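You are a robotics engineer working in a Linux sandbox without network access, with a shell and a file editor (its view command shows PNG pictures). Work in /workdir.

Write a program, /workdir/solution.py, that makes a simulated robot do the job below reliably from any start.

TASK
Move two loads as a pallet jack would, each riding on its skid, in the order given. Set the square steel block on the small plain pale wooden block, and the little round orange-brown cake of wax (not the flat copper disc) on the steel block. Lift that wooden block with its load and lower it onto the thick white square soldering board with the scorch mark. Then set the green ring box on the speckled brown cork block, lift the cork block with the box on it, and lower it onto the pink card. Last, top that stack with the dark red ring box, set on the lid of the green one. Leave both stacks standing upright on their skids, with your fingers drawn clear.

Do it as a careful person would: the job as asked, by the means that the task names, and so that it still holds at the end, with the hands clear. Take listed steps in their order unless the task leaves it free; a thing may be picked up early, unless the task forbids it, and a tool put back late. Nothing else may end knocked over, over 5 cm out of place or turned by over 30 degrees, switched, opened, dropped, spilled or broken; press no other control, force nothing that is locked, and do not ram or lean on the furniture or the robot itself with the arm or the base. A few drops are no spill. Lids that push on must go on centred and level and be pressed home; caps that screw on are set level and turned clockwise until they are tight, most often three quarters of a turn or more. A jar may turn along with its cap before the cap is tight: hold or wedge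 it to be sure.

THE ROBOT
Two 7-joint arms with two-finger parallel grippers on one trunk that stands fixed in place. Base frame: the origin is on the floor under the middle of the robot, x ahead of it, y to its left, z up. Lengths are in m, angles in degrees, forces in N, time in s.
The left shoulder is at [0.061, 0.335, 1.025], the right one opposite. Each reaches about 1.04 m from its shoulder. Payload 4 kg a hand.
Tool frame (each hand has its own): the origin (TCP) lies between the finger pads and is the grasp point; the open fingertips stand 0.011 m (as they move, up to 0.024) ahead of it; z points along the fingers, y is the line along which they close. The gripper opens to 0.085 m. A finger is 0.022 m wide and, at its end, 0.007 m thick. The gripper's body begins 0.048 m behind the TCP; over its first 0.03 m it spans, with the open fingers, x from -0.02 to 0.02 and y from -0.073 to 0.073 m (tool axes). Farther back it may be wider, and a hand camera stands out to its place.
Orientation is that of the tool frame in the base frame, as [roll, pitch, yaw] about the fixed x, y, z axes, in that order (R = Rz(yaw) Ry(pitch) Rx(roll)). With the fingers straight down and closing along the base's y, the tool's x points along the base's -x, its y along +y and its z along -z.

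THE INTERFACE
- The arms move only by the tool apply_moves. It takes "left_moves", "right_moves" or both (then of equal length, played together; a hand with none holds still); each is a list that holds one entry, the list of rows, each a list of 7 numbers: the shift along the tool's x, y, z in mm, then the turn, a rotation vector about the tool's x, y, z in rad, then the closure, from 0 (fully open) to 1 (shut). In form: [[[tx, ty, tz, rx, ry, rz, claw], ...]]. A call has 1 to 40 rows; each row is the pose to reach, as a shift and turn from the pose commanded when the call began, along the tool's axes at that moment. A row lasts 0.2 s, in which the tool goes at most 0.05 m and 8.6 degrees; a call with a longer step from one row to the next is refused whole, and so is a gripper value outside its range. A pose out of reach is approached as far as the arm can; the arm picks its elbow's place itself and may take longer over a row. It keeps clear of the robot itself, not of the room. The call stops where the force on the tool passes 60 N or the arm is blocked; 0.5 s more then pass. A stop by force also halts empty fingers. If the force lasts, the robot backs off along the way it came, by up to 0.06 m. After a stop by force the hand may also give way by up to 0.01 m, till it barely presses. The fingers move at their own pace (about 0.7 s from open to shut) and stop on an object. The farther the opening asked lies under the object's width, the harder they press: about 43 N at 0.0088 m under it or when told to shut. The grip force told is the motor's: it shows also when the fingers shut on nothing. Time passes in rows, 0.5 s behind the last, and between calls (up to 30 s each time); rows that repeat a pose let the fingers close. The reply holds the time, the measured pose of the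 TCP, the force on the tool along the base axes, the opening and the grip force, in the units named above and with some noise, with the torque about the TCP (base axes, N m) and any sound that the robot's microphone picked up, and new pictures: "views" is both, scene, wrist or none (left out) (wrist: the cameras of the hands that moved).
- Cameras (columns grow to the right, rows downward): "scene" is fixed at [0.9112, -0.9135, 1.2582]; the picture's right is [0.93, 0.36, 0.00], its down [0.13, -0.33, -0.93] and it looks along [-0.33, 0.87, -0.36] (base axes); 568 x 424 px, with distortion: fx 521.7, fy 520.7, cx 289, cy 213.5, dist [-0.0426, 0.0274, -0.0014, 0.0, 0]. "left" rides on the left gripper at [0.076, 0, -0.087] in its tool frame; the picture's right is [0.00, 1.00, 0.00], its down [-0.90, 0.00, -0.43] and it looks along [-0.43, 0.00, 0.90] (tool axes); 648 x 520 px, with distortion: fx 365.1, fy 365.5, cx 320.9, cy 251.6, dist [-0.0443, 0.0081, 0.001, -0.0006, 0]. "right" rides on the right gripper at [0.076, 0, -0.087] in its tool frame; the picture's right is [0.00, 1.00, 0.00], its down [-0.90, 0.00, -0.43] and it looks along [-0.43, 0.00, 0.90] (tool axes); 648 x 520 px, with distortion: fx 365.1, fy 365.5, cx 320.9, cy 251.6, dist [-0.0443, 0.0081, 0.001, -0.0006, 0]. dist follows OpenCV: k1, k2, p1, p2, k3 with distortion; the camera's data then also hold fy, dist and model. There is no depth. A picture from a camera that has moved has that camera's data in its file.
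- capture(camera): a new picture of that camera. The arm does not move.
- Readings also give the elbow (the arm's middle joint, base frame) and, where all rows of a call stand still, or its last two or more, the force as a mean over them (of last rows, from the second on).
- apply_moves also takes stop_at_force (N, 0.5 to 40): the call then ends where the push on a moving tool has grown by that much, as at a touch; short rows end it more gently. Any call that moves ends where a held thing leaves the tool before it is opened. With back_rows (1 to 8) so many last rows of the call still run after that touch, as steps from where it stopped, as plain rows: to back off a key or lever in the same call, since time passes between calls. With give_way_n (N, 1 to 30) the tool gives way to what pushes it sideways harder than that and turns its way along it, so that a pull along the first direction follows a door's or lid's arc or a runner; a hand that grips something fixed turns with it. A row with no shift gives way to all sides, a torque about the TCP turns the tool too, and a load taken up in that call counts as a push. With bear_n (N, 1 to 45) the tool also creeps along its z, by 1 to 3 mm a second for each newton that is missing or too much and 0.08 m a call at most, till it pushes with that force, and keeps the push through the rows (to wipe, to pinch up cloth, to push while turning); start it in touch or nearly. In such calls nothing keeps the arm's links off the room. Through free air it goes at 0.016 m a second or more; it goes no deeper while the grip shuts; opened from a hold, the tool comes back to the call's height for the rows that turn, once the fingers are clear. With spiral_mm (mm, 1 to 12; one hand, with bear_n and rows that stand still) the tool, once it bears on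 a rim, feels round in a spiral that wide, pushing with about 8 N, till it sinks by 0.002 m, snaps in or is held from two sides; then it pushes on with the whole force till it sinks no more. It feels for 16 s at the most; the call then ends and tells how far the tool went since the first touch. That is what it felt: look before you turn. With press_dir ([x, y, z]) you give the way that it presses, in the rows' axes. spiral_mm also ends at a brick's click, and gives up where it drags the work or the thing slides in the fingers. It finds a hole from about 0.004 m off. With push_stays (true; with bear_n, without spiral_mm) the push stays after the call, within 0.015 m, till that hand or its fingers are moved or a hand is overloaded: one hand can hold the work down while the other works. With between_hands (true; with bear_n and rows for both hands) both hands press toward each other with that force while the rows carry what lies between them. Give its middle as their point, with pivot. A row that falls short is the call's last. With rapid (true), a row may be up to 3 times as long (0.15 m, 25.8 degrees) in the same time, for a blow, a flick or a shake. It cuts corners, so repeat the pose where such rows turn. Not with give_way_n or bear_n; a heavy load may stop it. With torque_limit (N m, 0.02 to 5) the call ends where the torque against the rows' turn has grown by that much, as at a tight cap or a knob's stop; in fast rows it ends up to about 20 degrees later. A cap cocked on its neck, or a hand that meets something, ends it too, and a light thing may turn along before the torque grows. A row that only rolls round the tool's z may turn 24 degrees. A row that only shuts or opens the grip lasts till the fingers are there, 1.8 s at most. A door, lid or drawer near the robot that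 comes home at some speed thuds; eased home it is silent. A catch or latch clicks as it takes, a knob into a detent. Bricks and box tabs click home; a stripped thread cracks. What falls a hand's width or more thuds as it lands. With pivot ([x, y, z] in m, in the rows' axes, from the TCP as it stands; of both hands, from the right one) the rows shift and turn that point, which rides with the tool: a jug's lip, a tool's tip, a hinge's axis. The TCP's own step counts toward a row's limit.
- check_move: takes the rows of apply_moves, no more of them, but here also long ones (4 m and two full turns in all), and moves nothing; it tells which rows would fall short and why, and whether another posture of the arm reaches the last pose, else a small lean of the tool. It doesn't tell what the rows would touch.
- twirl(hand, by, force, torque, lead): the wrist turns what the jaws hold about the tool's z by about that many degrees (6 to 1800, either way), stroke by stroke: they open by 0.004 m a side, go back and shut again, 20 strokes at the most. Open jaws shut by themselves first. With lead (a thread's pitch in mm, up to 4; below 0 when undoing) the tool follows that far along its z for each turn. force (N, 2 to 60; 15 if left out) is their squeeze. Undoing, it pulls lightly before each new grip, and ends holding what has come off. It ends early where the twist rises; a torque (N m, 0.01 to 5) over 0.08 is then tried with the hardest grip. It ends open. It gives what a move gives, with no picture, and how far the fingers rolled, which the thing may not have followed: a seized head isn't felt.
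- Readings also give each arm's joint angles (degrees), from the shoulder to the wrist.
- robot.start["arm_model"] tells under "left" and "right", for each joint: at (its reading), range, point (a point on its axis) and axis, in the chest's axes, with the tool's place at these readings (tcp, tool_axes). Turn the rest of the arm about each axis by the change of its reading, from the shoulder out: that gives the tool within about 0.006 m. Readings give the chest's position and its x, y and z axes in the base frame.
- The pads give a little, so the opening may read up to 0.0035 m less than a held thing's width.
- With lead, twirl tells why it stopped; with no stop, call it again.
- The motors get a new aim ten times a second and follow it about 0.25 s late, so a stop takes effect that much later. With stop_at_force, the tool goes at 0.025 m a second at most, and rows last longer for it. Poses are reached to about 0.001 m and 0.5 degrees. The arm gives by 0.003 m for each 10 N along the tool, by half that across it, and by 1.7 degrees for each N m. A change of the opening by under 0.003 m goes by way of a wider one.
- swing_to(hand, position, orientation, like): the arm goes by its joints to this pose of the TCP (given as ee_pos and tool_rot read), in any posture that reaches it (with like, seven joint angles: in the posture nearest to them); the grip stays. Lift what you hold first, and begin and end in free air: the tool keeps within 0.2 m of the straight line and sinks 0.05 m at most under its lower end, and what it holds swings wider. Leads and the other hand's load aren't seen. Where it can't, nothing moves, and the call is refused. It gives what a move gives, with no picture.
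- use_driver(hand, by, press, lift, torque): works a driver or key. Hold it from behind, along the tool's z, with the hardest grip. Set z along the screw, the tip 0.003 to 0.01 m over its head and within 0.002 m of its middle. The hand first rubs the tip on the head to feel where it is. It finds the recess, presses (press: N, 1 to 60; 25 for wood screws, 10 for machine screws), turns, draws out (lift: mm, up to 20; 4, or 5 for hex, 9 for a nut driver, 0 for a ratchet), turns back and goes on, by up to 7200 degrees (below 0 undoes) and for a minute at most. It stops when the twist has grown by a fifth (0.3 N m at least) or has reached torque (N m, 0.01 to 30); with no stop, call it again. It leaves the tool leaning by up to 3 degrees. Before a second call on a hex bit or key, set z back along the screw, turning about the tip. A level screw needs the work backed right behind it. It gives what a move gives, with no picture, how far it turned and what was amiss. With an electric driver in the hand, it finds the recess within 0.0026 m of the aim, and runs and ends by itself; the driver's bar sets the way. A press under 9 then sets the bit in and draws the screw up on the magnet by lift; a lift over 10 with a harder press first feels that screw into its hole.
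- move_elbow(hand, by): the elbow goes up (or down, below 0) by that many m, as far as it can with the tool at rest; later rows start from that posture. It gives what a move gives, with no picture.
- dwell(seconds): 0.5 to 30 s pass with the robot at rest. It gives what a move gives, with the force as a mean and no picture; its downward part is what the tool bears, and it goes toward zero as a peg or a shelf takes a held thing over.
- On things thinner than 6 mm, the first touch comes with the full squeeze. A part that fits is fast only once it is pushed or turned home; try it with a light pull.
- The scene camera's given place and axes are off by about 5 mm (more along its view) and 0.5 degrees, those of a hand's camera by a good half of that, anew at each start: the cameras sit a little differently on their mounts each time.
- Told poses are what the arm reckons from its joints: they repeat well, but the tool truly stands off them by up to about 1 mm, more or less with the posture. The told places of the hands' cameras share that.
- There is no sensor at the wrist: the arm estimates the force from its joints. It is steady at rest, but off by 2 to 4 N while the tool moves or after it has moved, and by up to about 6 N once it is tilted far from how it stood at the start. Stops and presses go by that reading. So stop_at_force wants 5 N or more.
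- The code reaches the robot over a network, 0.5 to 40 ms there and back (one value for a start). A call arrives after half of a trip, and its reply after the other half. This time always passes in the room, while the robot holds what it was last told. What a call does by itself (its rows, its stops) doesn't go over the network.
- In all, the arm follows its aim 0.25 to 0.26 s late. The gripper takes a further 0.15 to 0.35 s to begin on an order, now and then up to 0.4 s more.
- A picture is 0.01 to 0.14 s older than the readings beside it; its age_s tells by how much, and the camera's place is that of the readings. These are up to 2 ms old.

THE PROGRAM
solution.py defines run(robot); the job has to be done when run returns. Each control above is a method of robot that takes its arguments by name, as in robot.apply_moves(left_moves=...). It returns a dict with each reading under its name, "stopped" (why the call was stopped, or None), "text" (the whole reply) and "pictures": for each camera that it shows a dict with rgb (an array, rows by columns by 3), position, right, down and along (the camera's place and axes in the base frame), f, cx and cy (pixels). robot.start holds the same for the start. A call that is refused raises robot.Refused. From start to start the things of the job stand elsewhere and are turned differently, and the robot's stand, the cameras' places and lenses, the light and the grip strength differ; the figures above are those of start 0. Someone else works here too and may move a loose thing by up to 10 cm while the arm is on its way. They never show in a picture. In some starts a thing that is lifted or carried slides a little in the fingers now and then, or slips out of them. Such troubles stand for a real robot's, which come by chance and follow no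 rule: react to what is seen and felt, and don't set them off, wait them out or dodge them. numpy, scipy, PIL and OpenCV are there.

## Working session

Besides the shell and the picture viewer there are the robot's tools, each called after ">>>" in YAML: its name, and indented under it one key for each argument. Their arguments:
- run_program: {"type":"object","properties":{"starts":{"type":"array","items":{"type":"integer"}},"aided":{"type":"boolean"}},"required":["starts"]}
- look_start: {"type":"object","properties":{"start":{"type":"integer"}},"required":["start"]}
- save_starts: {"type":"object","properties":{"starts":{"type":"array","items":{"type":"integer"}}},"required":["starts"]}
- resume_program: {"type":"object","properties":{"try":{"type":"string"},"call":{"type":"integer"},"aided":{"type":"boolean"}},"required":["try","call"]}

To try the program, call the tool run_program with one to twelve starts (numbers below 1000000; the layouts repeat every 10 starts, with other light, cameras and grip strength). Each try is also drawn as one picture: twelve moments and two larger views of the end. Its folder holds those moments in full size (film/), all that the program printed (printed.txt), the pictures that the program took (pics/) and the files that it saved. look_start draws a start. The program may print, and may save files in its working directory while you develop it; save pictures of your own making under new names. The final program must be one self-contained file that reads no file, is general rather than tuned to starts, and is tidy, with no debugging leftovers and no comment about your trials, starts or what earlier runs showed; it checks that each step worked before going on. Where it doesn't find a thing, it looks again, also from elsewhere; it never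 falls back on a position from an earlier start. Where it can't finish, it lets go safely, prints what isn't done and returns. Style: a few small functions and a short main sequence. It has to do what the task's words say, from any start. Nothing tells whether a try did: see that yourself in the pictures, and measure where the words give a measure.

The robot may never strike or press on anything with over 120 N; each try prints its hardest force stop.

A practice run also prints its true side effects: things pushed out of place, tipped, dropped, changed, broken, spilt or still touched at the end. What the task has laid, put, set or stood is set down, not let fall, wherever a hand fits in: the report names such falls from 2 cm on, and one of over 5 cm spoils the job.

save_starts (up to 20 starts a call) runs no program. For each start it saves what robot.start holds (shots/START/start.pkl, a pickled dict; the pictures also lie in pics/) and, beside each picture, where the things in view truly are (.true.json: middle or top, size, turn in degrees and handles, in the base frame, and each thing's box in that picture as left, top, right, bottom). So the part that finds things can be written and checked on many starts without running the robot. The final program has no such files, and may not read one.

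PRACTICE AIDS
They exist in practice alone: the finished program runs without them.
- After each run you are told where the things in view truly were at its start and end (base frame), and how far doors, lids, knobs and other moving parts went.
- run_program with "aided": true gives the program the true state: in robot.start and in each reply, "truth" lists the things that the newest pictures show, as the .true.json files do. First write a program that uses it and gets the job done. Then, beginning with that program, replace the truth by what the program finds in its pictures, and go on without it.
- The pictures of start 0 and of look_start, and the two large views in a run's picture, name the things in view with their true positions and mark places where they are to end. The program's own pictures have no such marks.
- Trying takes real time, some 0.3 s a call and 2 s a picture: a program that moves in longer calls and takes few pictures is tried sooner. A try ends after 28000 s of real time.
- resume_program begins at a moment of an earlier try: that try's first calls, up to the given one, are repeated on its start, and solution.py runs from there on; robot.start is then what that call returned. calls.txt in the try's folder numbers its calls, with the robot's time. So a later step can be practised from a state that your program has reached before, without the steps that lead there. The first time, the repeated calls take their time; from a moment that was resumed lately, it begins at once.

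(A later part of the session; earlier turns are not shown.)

>>> run_program:
  starts: [20]
  aided: true

```text
start 20: the program ran to its end; ended at 421 s after 229 calls; force stops 0; side effects: none; picture: runs/008_start20/film.png
truly, at the start (base frame, m): steel bench block middle [0.587, 0.345, 0.862], turned 95.0 degrees; wooden block middle [0.591, 0.185, 0.861], turned -126.0 degrees; beeswax cake middle [0.822, 0.195, 0.86], turned -64.0 degrees; steel bench block top [0.587, 0.345, 0.872], turned 87.0 degrees; soldering board top [0.801, -0.065, 0.868], turned -90.0 degrees; ring box middle [0.6, -0.149, 0.865], turned 140.0 degrees; sanding block middle [0.599, 0.03, 0.868], turned 23.0 degrees; index card middle [0.78, -0.305, 0.854], turned -3.0 degrees; ring box middle [0.615, -0.457, 0.865], turned 159.0 degrees; green ring box lid middle [0.6, -0.149, 0.885], turned to -0.0 degrees (shut 0.0, open 95.0); copper blank middle [0.62, -0.41, 0.854], turned -90.0 degrees; red ring box lid middle [0.615, -0.457, 0.885], turned to -0.0 degrees (shut 0.0, open 95.0)
truly, at the end (base frame, m): steel bench block middle [0.802, -0.065, 0.893], turned -3.0 degrees; wooden block middle [0.799, -0.066, 0.876], turned 176.0 degrees; beeswax cake middle [0.806, -0.065, 0.91], turned -128.0 degrees; steel bench block top [0.802, -0.065, 0.903], turned -11.0 degrees; soldering board top [0.801, -0.065, 0.868], turned -90.0 degrees; ring box middle [0.779, -0.303, 0.897], turned 86.0 degrees; sanding block middle [0.779, -0.305, 0.87], turned -2.0 degrees; index card middle [0.78, -0.305, 0.854], turned -3.0 degrees; ring box middle [0.779, -0.304, 0.933], turned 86.0 degrees; green ring box lid middle [0.779, -0.303, 0.917], turned to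 -0.0 degrees (shut 0.0, open 95.0); copper blank middle [0.62, -0.41, 0.854], turned -90.0 degrees; copper tongs middle [0.591, -0.645, 0.858], turned -90.0 degrees; red ring box lid middle [0.779, -0.304, 0.953], turned to -0.0 degrees (shut 0.0, open 95.0); tongs leg middle [0.61, -0.639, 0.858], turned to -0.0 degrees (shut 0.0, open 10.0); bottle cap middle [0.75, -0.705, 0.979], turned -90.0 degrees; quench bowl middle [0.81, -0.44, 0.878], turned -90.0 degrees
truly, parts that move: green ring box lid turns from 0 (shut) to 95 (open) degrees: -0 at the start, -0 to -0 on the way, -0 at the end; red ring box lid turns from 0 (shut) to 95 (open) degrees: -0 at the start, -0 to -0 on the way, -0 at the end; tongs leg turns from 0 (shut) to 10 (open) degrees: -0 at the start, -0 to -0 on the way, -0 at the end; findings box catch turns from 0 (shut) to 80 (open) degrees: -0 at the start, -0 to -0 on the way, -0 at the end; findings box lid turns from 0 (shut) to 100 (open) degrees: -0 at the start, -0 to -0 on the way, -0 at the end; igniter button slides from 0 (shut) to 5 (open) mm: -0 at the start, -0 to -0 on the way, -0 at the end
[ WARN:0@59.287] global loadsave.cpp:1063 imwrite_ Unsupported depth image for selected encoder is fallbacked to CV_8U.
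Looking again: the right hand did not arrive: stopped in row 10 (right hand): the held thing left the tool; the commanded pose is now the measured one.
Looking again: the wood is not in the fingers.
Looking again: the green is not as it should be.
Both stacks stand in place.
```

```bash
cd /workdir/runs/008_start20 && cut -c1-190 debug.txt | grep -v "move.*0.49 .*1.14\|move.*0.66 .*1.14\|move . \[ 0.5.*1.14\|move . \[ 0.6.*1.14\|move . \[ 0.4.*1.1[34]"
```

```text
  41.5 LOCATE 0 15 s missing [] undone ['steel', 'wax', 'wood', 'green', 'cork', 'red']
  41.5    found wax [0.822 0.196 0.867 0.214 0.    0.   ] q 0.70 err [0. 1. 0.] 0
  41.5    found red [ 0.613 -0.458  0.889 68.601  0.     0.   ] q 0.65 err [-1.9 -0.7  0. ] -0
  41.5    found green [ 0.599 -0.149  0.889 49.922  0.     0.   ] q 0.57 err [-1.  -0.1  0. ] -0
  41.5    found steel [0.587 0.346 0.872 4.962 0.    0.   ] q 0.63 err [0.5 1.3 0.5] -0
  41.5    found cork [ 0.598  0.031  0.883 22.019  0.     0.   ] q 0.42 err [-1.4  1.2  0. ] -1
  41.5    found wood [ 0.591  0.186  0.869 53.426  0.     0.   ] q 0.61 err [0.1 1.3 0. ] -1
  41.5    found card [  0.778  -0.306   0.855 177.475   0.      0.   ] q 0.81 err [-1.6 -0.7  0. ] 0
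  41.5    found board [  0.8    -0.066   0.868 175.868   0.      0.   ] q 0.54 err [-1.3 -0.7  0.5] -0
  41.5    found slate [ 0.791 -0.079  0.857 84.254  0.     0.   ] q 0.47 err [-1.3 -1.   0. ] -90
  41.5 PLAN ['steel'] wood left 0.085 [0.587 0.346 0.874 4.962 0.   ] [  0.591   0.186   0.89  -36.574   0.   ]
  60.0    move l [ 0.588  0.346  1.004  4.9   -0.   ] off [ 0.8 -0.1 -0. ] F [0.1, 1.0, -0.1] w 0.0851 0.1   
  60.0   grade 8 steel 0.59 upd err [0.4 0.2 0.5] -0
  61.8    move l [0.587 0.345 0.904 4.9   0.2  ] off [ 0.  -0.5  0.6] F [-1.4, 1.4, 0.3] w 0.0851 0.1   
  61.8   grade 9 steel 0.57  err [0.4 0.2 0.5] -0
  64.1    move l [ 0.588  0.346  0.874  4.4   -0.   ] off [ 0.1  0.4 -0.3] F [-1.1, 0.9, 0.2] w 0.0851 0.1   
  64.1   grade 10 steel 0.47  err [0.4 0.2 0.5] -0
  64.1    grip 0.0520 0.064 30.9 [-3.9, 2.2, 1.7]
  67.3    move l [ 0.587  0.346  0.906  4.3   -0.1  ] off [-0.3  0.6 -0.5] F [-2.2, 2.1, -5.8] w 0.064 31.4   
  70.4    move l [  0.592   0.186   0.91  -36.2     0.1  ] off [ 0.9 -0.6 -0.2] F [-0.5, 2.2, -4.8] w 0.064 30.1 zmax 0.910  
  70.4   grade 11 wood 0.24  err [0.1 1.3 0. ] -1
  71.6    move l [  0.591   0.186   0.908 -36.6     0.1  ] off [-0.5 -0.1 -0.6] F [-1.2, 1.3, -4.0] w 0.064 30.4   
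  75.7    move l [  0.591   0.187   0.89  -36.6    -0.   ] off [0.5 0.4 4.4] F [-0.2, 1.6, -3.1] w 0.064 31.0  stopped in row 18 (left hand): the force on the tool changed by as much as  
  75.7    grip 0.0853 0.0851 0.1 [-0.9, 1.8, 2.0]
  78.3    move l [  0.59    0.186   0.919 -36.6    -0.   ] off [-0.6 -0.8 -0.2] F [-1.6, 1.8, -0.8] w 0.0851 0.0   
  80.0    move l [  0.591   0.186   1.02  -36.6    -0.   ] off [0.1 0.  0.1] F [-1.3, 1.2, 0.6] w 0.0851 0.0   
  80.0   grade 12 steel 0.68 upd err [0.2 1.2 0.5] -0
  82.9 PLAN ['wax'] steel left 0.044 [  0.816   0.198   0.883 -14.786  30.   ] [  0.585   0.19    0.918 -21.232  30.   ]
  87.3    move l [  0.816   0.198   1.012 -14.5    29.9  ] off [ 0.2  0.4 -0.2] F [-1.5, 4.0, -0.2] w 0.0851 0.0   
  87.3   grade 13 wax 1.19 upd err [0.  0.6 0. ] 0
  89.0    move l [  0.815   0.197   0.907 -14.8    30.3  ] off [-0.5 -0.2  0.5] F [-0.2, 1.3, -2.0] w 0.0444 0.0   
  89.0   grade 14 wax 1.15  err [0.  0.6 0. ] 0
  91.0    move l [  0.816   0.198   0.882 -14.9    29.9  ] off [ 0.   0.2 -0.1] F [-0.7, 0.4, 0.3] w 0.0444 0.1   
  91.0   grade 15 wax 1.04  err [0.  0.6 0. ] 0
  91.0    grip 0.0180 0.0196 7.8 [-0.8, 0.4, 0.6]
  94.3    move l [  0.816   0.198   0.915 -14.9    29.9  ] off [0.6 0.2 0.5] F [-3.5, 0.8, -0.3] w 0.0196 8.2   
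  98.2    move l [  0.585   0.189   0.937 -21.1    30.1  ] off [-0.1 -0.3 -0.8] F [0.8, 3.2, 0.5] w 0.0196 7.6 zmax 0.938  
  98.2   grade 16 steel 0.38  err [0.2 1.2 0.5] -0
  99.4    move l [  0.585   0.19    0.936 -21.6    30.1  ] off [-0.2  0.8  0. ] F [0.0, 2.4, -0.6] w 0.0196 8.0   
 103.3    move l [  0.585   0.19    0.919 -21.7    30.4  ] off [-0.1 -0.5  5.7] F [0.4, 1.0, 2.8] w 0.0196 7.9  stopped in row 17 (left hand): the force on the tool changed by as much as  
 103.3    grip 0.0440 0.044 0.1 [-0.9, -0.2, 1.5]
 105.9    move l [  0.585   0.19    0.941 -21.1    30.   ] off [ 0.   0.6 -0.2] F [-0.5, 1.0, 0.3] w 0.044 0.0   
 107.6    move l [  0.585   0.19    1.048 -21.1    30.   ] off [-0.3  0.2  0.2] F [-2.0, 1.8, -0.9] w 0.0851 0.0   
 107.6   grade 17 wax 1.28 upd err [0.3 0.3 0. ] 0
 110.6 PLAN ['wood', 'wax', 'steel'] board right 0.085 [ 0.589  0.184  0.876 53.426 35.   ] [ 0.797 -0.065  0.891 -4.132 35.   ]
 116.0    move r [ 0.588  0.184  1.006 53.2   34.9  ] off [-0.7  0.  -0.2] F [1.4, 0.8, 1.5] w 0.0851 0.1   
 116.0   grade 18 wax 1.30 upd err [-0.4 -1.5  0. ] 0
 116.0   grade 18 steel 0.60 upd err [-0.3 -1.2  0.5] 0
 117.6    move r [ 0.589  0.184  0.934 53.7   35.2  ] off [-0.1 -0.2 -0.7] F [-0.1, 2.6, 3.1] w 0.0851 0.1   
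 117.6   grade 19 wood 0.60  err [0.1 1.3 0. ] -1
 117.6   grade 19 wax 1.30  err [-0.4 -1.5  0. ] 0
 117.6   grade 19 steel 0.52  err [-0.3 -1.2  0.5] 0
 121.3    move r [ 0.59   0.184  0.876 53.6   34.9  ] off [0.6 0.6 0.2] F [-0.2, 2.1, 3.0] w 0.0851 0.0   
 121.3   grade 20 wood 0.48  err [0.1 1.3 0. ] -1
 121.3   grade 20 wax 1.37  err [-0.4 -1.5  0. ] 0
 121.3   grade 20 steel 0.51  err [-0.3 -1.2  0.5] 0
 121.3    grip 0.0580 0.0699 30.5 [1.2, 0.5, 3.6]
 124.4    move r [ 0.589  0.184  0.906 53.5   34.8  ] off [-0.   0.3 -1.4] F [2.1, 1.8, -5.9] w 0.0699 30.5   
 126.9    move r [ 0.651  0.108  0.926 36.    35.   ] off [-145.1  174.    15. ] F [1.9, -0.4, 2.5] w 0.0581 0.0 zmax 0.926 stopped in row 10 (right hand): the held thing left the tool; the 
 126.9 TROUBLE the right hand did not arrive: stopped in row 10 (right hand): the held thing left the tool; the commanded pose is now the measured one
 129.2    move r [ 0.65   0.11   1.023 36.    35.2  ] off [-1.2  1.6  0.3] F [-0.4, 1.5, -0.4] w 0.0585 0.1   
 144.1    move l [ 0.515  0.444  1.139 -0.    25.1  ] off [-0.1 -0.7 -0.8] F [-1.3, 1.3, -0.2] w 0.0851 0.0   
 154.7 LOCATE 21 17 s missing [] undone ['wood', 'green', 'cork', 'red']
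 154.7    found wax [ 0.618  0.164  0.902 -0.431  0.     0.   ] q 1.22 err [-0.5  1.6  0. ] 0
 154.7    found red [ 0.613 -0.458  0.889 68.47   0.     0.   ] q 0.53 err [-1.7 -0.8  0. ] -1
 154.7    found green [ 0.599 -0.149  0.889 49.659  0.     0.   ] q 0.55 err [-1.2 -0.2  0. ] -0
 154.7    found steel [ 0.613  0.162  0.888 47.688  0.     0.   ] q 0.55 err [-0.2  1.5  0.5] -0
 154.7    found cork [ 0.598  0.031  0.883 22.019  0.     0.   ] q 0.47 err [-1.3  1.2  0. ] -1
 154.7    found wood [ 0.607  0.166  0.869 47.796  0.     0.   ] q 0.52 err [-0.2  1.5  0. ] -0
 154.7    found card [  0.779  -0.306   0.855 177.527   0.      0.   ] q 0.83 err [-1.5 -0.7  0. ] 1
 154.7    found board [  0.8    -0.066   0.868 175.74    0.      0.   ] q 0.56 err [-1.2 -0.8  0.5] -0
 154.7    found slate [ 0.791 -0.079  0.857 84.333  0.     0.   ] q 0.54 err [-1.1 -1.4  0. ] -90
 154.7 PLAN ['wood', 'wax', 'steel'] board right 0.085 [ 0.605  0.163  0.876 47.796 35.   ] [ 0.797 -0.066  0.891 -4.26  35.   ]
 176.9    move r [ 0.602  0.164  1.007 47.8   35.1  ] off [-2.8  1.3  1.1] F [-0.1, -0.1, 1.5] w 0.0851 0.0   
 176.9   grade 29 wax 1.31 upd err [-1.  -0.4  0. ] 0
 176.9   grade 29 steel 0.73 upd err [-0.8 -0.5  0.5] -0
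 178.5    move r [ 0.605  0.163  0.935 48.    35.1  ] off [ 0.1 -0.4  0.6] F [-0.1, 1.7, 3.3] w 0.0851 0.1   
 178.5   grade 30 wood 0.58  err [-0.2  1.5  0. ] -0
 178.5   grade 30 wax 1.41  err [-1.  -0.4  0. ] 0
 178.5   grade 30 steel 0.64  err [-0.8 -0.5  0.5] -0
 182.3    move r [ 0.605  0.163  0.876 48.2   35.1  ] off [-0.1  0.1  0.5] F [-0.2, 1.2, 3.1] w 0.0851 0.1   
 182.3   grade 31 wood 0.29  err [-0.2  1.5  0. ] -0
 182.3   grade 31 wax 1.44  err [-1.  -0.4  0. ] 0
 182.3   grade 31 steel 0.46  err [-0.8 -0.5  0.5] -0
 182.3    grip 0.0580 0.0699 30.7 [1.5, -0.5, 1.6]
 186.1    move r [ 0.604  0.164  0.906 48.1   35.1  ] off [-0.8  0.7 -1.8] F [2.9, 1.3, 0.9] w 0.064 30.5   
 186.1 TROUBLE the wood is not in the fingers
 187.8    move r [ 0.604  0.164  0.906 48.1   35.2  ] off [-0.1  0.2  4. ] F [0.6, -1.2, 6.2] w 0.064 30.2   
 189.7    move r [ 0.604  0.164  0.906 48.2   35.1  ] off [ 0.2  0.4 11.9] F [1.7, 0.1, 3.5] w 0.064 30.6  stopped in row 7 (right hand): the force on the tool changed by as much as  
 189.7    grip 0.0800 0.0795 0.1 [0.6, 0.0, 1.6]
 193.5    move r [ 0.604  0.164  1.023 48.1   35.1  ] off [ 0.5 -0.3 -0.1] F [0.7, 0.1, 1.8] w 0.0795 0.0   
 204.3    move l [ 0.635  0.115  1.139 -0.    24.9  ] off [ 0.2 -0.2 -0.7] F [-2.5, 2.0, 0.6] w 0.0851 0.1   
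 207.2    move l [ 0.635  0.395  1.139  0.1   24.8  ] off [ 0.2 -0.2 -0.9] F [-1.1, 1.8, 1.3] w 0.0851 0.0   
 220.7 LOCATE 32 14 s missing [] undone ['wood', 'green', 'cork', 'red']
 220.7    found wax [ 0.61   0.172  0.902 -0.042  0.     0.   ] q 1.03 err [-0.4  0.4  0. ] 0
 220.7    found red [ 0.613 -0.458  0.889 68.689  0.     0.   ] q 0.65 err [-1.5 -0.8  0. ] -0
 220.7    found green [ 0.599 -0.149  0.889 49.79   0.     0.   ] q 0.59 err [-0.9 -0.1  0. ] -0
 220.7    found steel [ 0.607  0.169  0.888 49.867  0.     0.   ] q 0.57 err [0.5 1.3 0.5] -0
 220.7    found cork [ 0.598  0.031  0.883 21.72   0.     0.   ] q 0.49 err [-1.   0.8  0. ] -1
 220.7    found wood [ 0.606  0.167  0.869 48.19   0.     0.   ] q 0.49 err [-0.3  1.6  0. ] 0
 220.7    found card [  0.779  -0.306   0.855 177.441   0.      0.   ] q 0.83 err [-1.5 -0.7  0. ] 0
 220.7    found board [  0.8    -0.066   0.868 175.868   0.      0.   ] q 0.49 err [-1.5 -0.7  0.5] -0
 220.7    found slate [ 0.791 -0.079  0.857 84.3    0.     0.   ] q 0.46 err [-1.2 -1.2  0. ] -90
 220.7 PLAN ['wood', 'wax', 'steel'] board right 0.085 [ 0.604  0.164  0.876 48.19  35.   ] [ 0.796 -0.065  0.891 -4.132 35.   ]
 240.8    move r [ 0.603  0.164  1.005 48.2   34.8  ] off [-1.   0.  -0.9] F [-0.9, 0.8, 2.6] w 0.0851 0.0   
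 240.8   grade 40 wax 1.21 upd err [-0.9 -1.1  0. ] 0
 240.8   grade 40 steel 0.58 upd err [-0.  -1.2  0.5] 0
 242.4    move r [ 0.604  0.164  0.935 48.2   34.8  ] off [ 0.  -0.6  0.4] F [-1.3, 0.7, 2.8] w 0.0851 0.0   
 242.4   grade 41 wood 0.61  err [-0.3  1.6  0. ] 0
 242.4   grade 41 wax 1.22  err [-0.9 -1.1  0. ] 0
 242.4   grade 41 steel 0.43  err [-0.  -1.2  0.5] 0
 246.2    move r [ 0.604  0.165  0.876 48.4   35.4  ] off [0.2 0.8 0.2] F [1.2, 1.0, 1.8] w 0.0851 0.1   
 246.2   grade 42 wood 0.39  err [-0.3  1.6  0. ] 0
 246.2   grade 42 wax 1.28  err [-0.9 -1.1  0. ] 0
 246.2   grade 42 steel 0.43  err [-0.  -1.2  0.5] 0
 246.2    grip 0.0580 0.0699 30.7 [1.8, 0.0, 1.5]
 249.5    move r [ 0.603  0.165  0.906 48.2   35.   ] off [-0.4  0.6 -1.3] F [1.8, 0.3, -5.3] w 0.0699 30.5   
 254.4    move r [ 0.796 -0.066  0.911 -3.8   34.7  ] off [ 0.1 -0.2 -0. ] F [-0.9, 2.6, -4.8] w 0.0699 31.2 zmax 0.926  
 254.4   grade 43 board 0.65  err [-1.5 -0.7  0.5] -0
 255.5    move r [ 0.796 -0.066  0.909 -4.3   35.1  ] off [-0.6 -0.2 -0.1] F [-0.1, 0.5, -5.9] w 0.0699 30.6   
 259.8    move r [ 0.797 -0.066  0.891 -4.1   35.4  ] off [0.8 0.  4.4] F [0.5, 1.0, -1.8] w 0.0699 31.7  stopped in row 19 (right hand): the force on the tool changed by as much as 
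 259.8    grip 0.0853 0.0851 0.0 [1.9, 2.0, 2.8]
 262.8    move r [ 0.796 -0.065  0.95  -3.9   35.1  ] off [ 0.1  0.1 -0.2] F [-1.1, 1.3, -0.4] w 0.0851 0.0   
 264.3    move r [ 0.797 -0.065  1.021 -4.4   34.7  ] off [0.2 0.1 0.4] F [0.3, 0.0, -0.3] w 0.0851 0.1   
 264.3   grade 44 wax 1.45 upd err [-0.9  0.5  0. ] 0
 264.3   grade 44 steel 0.63 upd err [-1.2  1.   0.5] -0
 268.7 PLAN ['green'] cork right 0.074 [ 0.597 -0.151  0.884 49.79  15.   ] [ 0.596  0.03   0.914 21.72  15.   ]
 272.1    move r [ 0.598 -0.152  1.013 49.6   14.7  ] off [ 0.2 -0.4 -1.2] F [-1.2, 0.8, 3.6] w 0.0851 0.1   
 272.1   grade 45 green 0.65 upd err [-0.5 -1.1  0. ] -0
 273.7    move r [ 0.598 -0.152  0.931 49.7   15.2  ] off [-0.2  0.1  0.4] F [2.1, -0.8, 0.4] w 0.074 0.0   
 273.7   grade 46 green 0.74  err [-0.5 -1.1  0. ] -0
 276.9    move r [ 0.598 -0.152  0.884 49.8   15.1  ] off [-0.1  0.3 -0.5] F [-0.9, 0.4, 2.3] w 0.074 0.0   
 276.9   grade 47 green 0.00  err [-33.5 -94.1   0. ] -8
 276.9 TROUBLE the green is not as it should be
 279.6    move r [ 0.599 -0.152  1.024 49.8   15.1  ] off [1.1 0.  0.5] F [-1.0, 1.4, 1.3] w 0.074 0.0   
 298.7    move r [ 0.66  -0.14   1.139 -0.2   25.   ] off [ 0.3  0.  -0.7] F [-0.6, -0.1, 1.1] w 0.0851 0.1   
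 303.8 LOCATE 48 3 s missing [] undone ['green', 'cork', 'red']
 303.8    found wax [  0.805  -0.063   0.917 -52.363   0.      0.   ] q 0.91 err [-0.5  1.7  0. ] 0
 303.8    found red [ 0.613 -0.458  0.889 68.47   0.     0.   ] q 0.63 err [-1.7 -0.8  0. ] -1
 303.8    found green [ 0.633 -0.055  0.889 57.696  0.     0.   ] q 0.58 err [-0.3  1.   0. ] -0
 303.8    found steel [ 0.8   -0.063  0.903 -3.514  0.     0.   ] q 0.41 err [-1.6  1.7  0.5] -1
 303.8    found cork [ 0.597  0.032  0.883 21.641  0.     0.   ] q 0.46 err [-1.5  1.8  0. ] -1
 303.8    found wood [ 0.798 -0.065  0.884 -3.891  0.     0.   ] q 0.53 err [-1.   1.3  0. ] 0
 303.8    found card [  0.779  -0.306   0.855 177.493   0.      0.   ] q 0.81 err [-1.3 -0.7  0. ] 0
 303.8    found board [  0.8    -0.066   0.868 175.868   0.      0.   ] q 0.59 err [-1.5 -0.7  0.5] -0
 303.8    found slate [ 0.791 -0.079  0.857 84.419  0.     0.   ] q 0.51 err [-1.2 -1.3  0. ] -90
 303.8 PLAN ['green'] cork right 0.074 [ 0.632 -0.056  0.884 57.696 10.   ] [ 0.596  0.031  0.914 21.641 10.   ]
 311.8    move r [ 0.631 -0.056  1.014 57.7   10.   ] off [-0.3 -0.   0.4] F [-0.2, -0.3, 1.2] w 0.0851 0.1   
 311.8   grade 56 green 0.79 upd err [ 0.3 -0.6  0. ] -0
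 313.4    move r [ 0.632 -0.058  0.93  57.7   10.   ] off [-0.2 -0.4  0.4] F [-1.1, 1.6, 2.4] w 0.074 0.1   
 313.4   grade 57 green 0.71  err [ 0.3 -0.6  0. ] -0
 316.6    move r [ 0.633 -0.058  0.884 57.7   10.   ] off [0.2 0.1 0.2] F [0.5, 0.9, 3.0] w 0.074 0.1   
 316.6   grade 58 green 0.54  err [ 0.3 -0.6  0. ] -0
 316.6    grip 0.0440 0.0496 30.1 [0.9, 0.3, 2.3]
 320.9    move r [ 0.632 -0.058  0.921 57.7   10.1  ] off [-0.3  0.1 -0.4] F [1.7, 0.9, -0.7] w 0.0496 30.1   
 323.6    move r [ 0.596  0.031  0.934 21.8    9.9  ] off [ 0.4 -0.2 -0.1] F [-1.2, 0.3, 0.7] w 0.0496 30.2 zmax 0.934  
 323.6   grade 59 cork 0.86  err [-1.5  1.8  0. ] -1
 324.8    move r [ 0.595  0.031  0.932 21.4    9.9  ] off [-0.9  0.3  0. ] F [0.5, 1.1, 1.3] w 0.0496 29.6   
 329.1    move r [ 0.595  0.032  0.914 21.4   10.2  ] off [0.4 0.4 4.4] F [0.2, -0.4, 1.7] w 0.0496 29.4  stopped in row 19 (right hand): the force on the tool changed by as much as 
 329.1    grip 0.0740 0.0736 0.1 [0.2, -0.1, 1.9]
 331.9    move r [ 0.596  0.031  0.959 21.8    9.9  ] off [-0.1  0.2 -0.6] F [1.8, -0.4, 0.0] w 0.0736 0.0   
 333.4    move r [ 0.596  0.031  1.044 21.8    9.9  ] off [ 0.  -0.3  0.1] F [-0.1, 1.1, -0.5] w 0.0851 0.2   
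 333.4   grade 60 green 0.68  err [ 0.5 -0.2  0. ] 1
 333.4   grade 61 green 0.68 upd err [-0.8 -0.8  0. ] 0
 337.9 PLAN ['cork', 'green'] card right 0.085 [ 0.595  0.031  0.889 21.641 20.   ] [ 0.776 -0.306  0.891 -2.507 20.   ]
 342.3    move r [ 0.595  0.031  1.019 21.6   19.9  ] off [ 0.2  0.3 -0.6] F [-1.1, 0.9, 2.9] w 0.0851 0.1   
 342.3   grade 62 green 0.67 upd err [-0.9 -0.8  0. ] 1
 343.7    move r [ 0.595  0.031  0.966 21.6   19.9  ] off [-0.4  0.3  0.4] F [-0.9, -0.8, 2.9] w 0.0851 0.2   
 343.7   grade 63 cork 0.42  err [-1.5  1.8  0. ] -1
 343.7   grade 63 green 0.67  err [-0.9 -0.8  0. ] 1
 348.4    move r [ 0.595  0.03   0.889 21.8   20.1  ] off [ 0.  -0.3 -0.2] F [1.4, -0.3, 3.3] w 0.0851 0.0   
 348.4   grade 64 cork 0.48  err [-1.5  1.8  0. ] -1
 348.4   grade 64 green 0.46  err [-0.9 -0.8  0. ] 1
 348.4    grip 0.0500 0.0622 31.0 [0.1, -0.5, 2.1]
 351.9    move r [ 0.595  0.031  0.921 21.8   20.1  ] off [ 0.3 -0.1 -0.1] F [0.0, -0.4, 0.1] w 0.0622 31.3   
 357.8    move r [ 0.775 -0.307  0.921 -2.6   20.   ] off [-1.2 -1.1  0. ] F [-0.5, 1.2, 0.2] w 0.0622 31.0 zmax 0.940  
 359.4    move r [ 0.776 -0.305  0.91  -2.5   20.   ] off [-0.6  0.6  0.2] F [1.2, 2.5, 0.3] w 0.0622 30.5   
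 361.9    move r [ 0.775 -0.305  0.904 -2.5   20.   ] off [-0.1  0.1 16.9] F [-0.1, -0.7, 1.2] w 0.0622 30.6  stopped in row 10 (right hand): the force on the tool changed by as much as 
 361.9    grip 0.0853 0.0851 0.0 [0.3, -1.8, 0.3]
 365.1    move r [ 0.776 -0.306  0.967 -2.5   20.   ] off [0.  0.1 0. ] F [1.8, 1.8, 0.1] w 0.0851 0.0   
 366.4    move r [ 0.777 -0.305  1.022 -2.4   19.9  ] off [0.9 0.4 0.2] F [-0.6, 1.1, -0.5] w 0.0851 0.1   
 366.4   grade 66 green 0.60 upd err [-1.5 -0.2  0. ] 1
 369.8 PLAN ['red'] green right 0.074 [ 0.612 -0.462  0.885 68.47  25.   ] [ 0.773 -0.303  0.953 -3.382 25.   ]
 374.0    move r [ 0.611 -0.462  1.014 68.2   25.1  ] off [-0.5 -0.4 -0.3] F [-1.1, 1.8, 2.6] w 0.0851 0.1   
 374.0   grade 67 red 0.73 upd err [ 0.1 -1.3  0. ] -0
 375.6    move r [ 0.614 -0.462  0.931 69.    24.9  ] off [ 0.2  0.1 -0. ] F [-0.2, -0.6, 2.6] w 0.0744 0.2   
 375.6   grade 68 red 0.71  err [ 0.1 -1.3  0. ] -0
 378.8    move r [ 0.614 -0.462  0.885 68.5   24.9  ] off [0.5 0.1 0.1] F [-0.6, -0.6, 2.1] w 0.0744 0.0   
 378.8   grade 69 red 0.55  err [ 0.1 -1.3  0. ] -0
 378.8    grip 0.0440 0.05 29.0 [0.0, 0.0, 3.9]
 383.4    move r [ 0.614 -0.462  0.932 68.5   24.9  ] off [-0.  -0.1 -0. ] F [-1.3, 0.0, -0.1] w 0.05 29.4   
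 387.7    move r [ 0.772 -0.302  0.974 -3.3   25.   ] off [-0.9  0.9  0.9] F [1.6, -0.5, 1.2] w 0.05 29.9 zmax 0.973  
 388.9    move r [ 0.774 -0.303  0.971 -3.5   25.2  ] off [ 0.3 -0.4  0.5] F [-0.5, 1.3, 0.4] w 0.05 29.8   
 392.8    move r [ 0.774 -0.303  0.953 -3.5   25.2  ] off [0.  0.3 3.9] F [-0.6, 3.8, 2.4] w 0.05 29.7  stopped in row 17 (right hand): the force on the tool changed by as much as 
 392.8    grip 0.0740 0.0736 0.1 [-0.5, 2.9, 2.1]
 395.6    move r [ 0.773 -0.303  0.999 -3.1   24.7  ] off [-0.2 -0.2  0.6] F [0.7, 0.5, -0.1] w 0.074 0.1   
 397.1    move r [ 0.773 -0.304  1.082 -3.6   24.8  ] off [-0.  -0.5 -0.5] F [0.9, 2.2, 1.2] w 0.0847 0.1   
 397.1   grade 71 red 0.64  err [-1.5  0.8  0. ] 1
 397.1   grade 72 red 0.60 upd err [-1.7  0.1  0. ] -0
 410.4    move l [ 0.515  0.445  1.139  0.    25.   ] off [-0.2  0.3 -0.7] F [-0.9, 2.1, 1.3] w 0.0851 0.1   
 415.9    move r [ 0.684 -0.165  1.139  0.3   24.9  ] off [-0.5  0.3 -1. ] F [-0.3, 0.6, 0.3] w 0.0847 0.0   
 421.0 LOCATE 73 2 s missing [] undone []
 421.0    found wax [  0.806  -0.063   0.917 -52.363   0.      0.   ] q 0.87 err [-0.4  1.9  0. ] 0
 421.0    found red [ 0.778 -0.305  0.957 -3.601  0.     0.   ] q 0.47 err [-1.5 -0.7  0. ] 0
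 421.0    found green [ 0.777 -0.304  0.921 -3.295  0.     0.   ] q 0.50 err [-2.2 -0.7  0. ] 1
 421.0    found steel [ 0.8   -0.063  0.903 -3.24   0.     0.   ] q 0.41 err [-1.6  2.2  0.5] -0
 421.0    found cork [ 0.778 -0.305  0.885 -2.806  0.     0.   ] q 0.50 err [-0.8 -0.1  0. ] -1
 421.0    found wood [ 0.798 -0.065  0.884 -4.46   0.     0.   ] q 0.48 err [-1.2  0.5  0. ] -0
 421.0    found card [  0.779  -0.306   0.855 177.458   0.      0.   ] q 0.68 err [-1.3 -0.7  0. ] 0
 421.0    found board [  0.8    -0.066   0.868 175.868   0.      0.   ] q 0.55 err [-1.5 -1.   0.5] -0
 421.0    found slate [ 0.791 -0.08   0.857 84.386  0.     0.   ] q 0.56 err [-1.3 -1.8  0. ] -90
```

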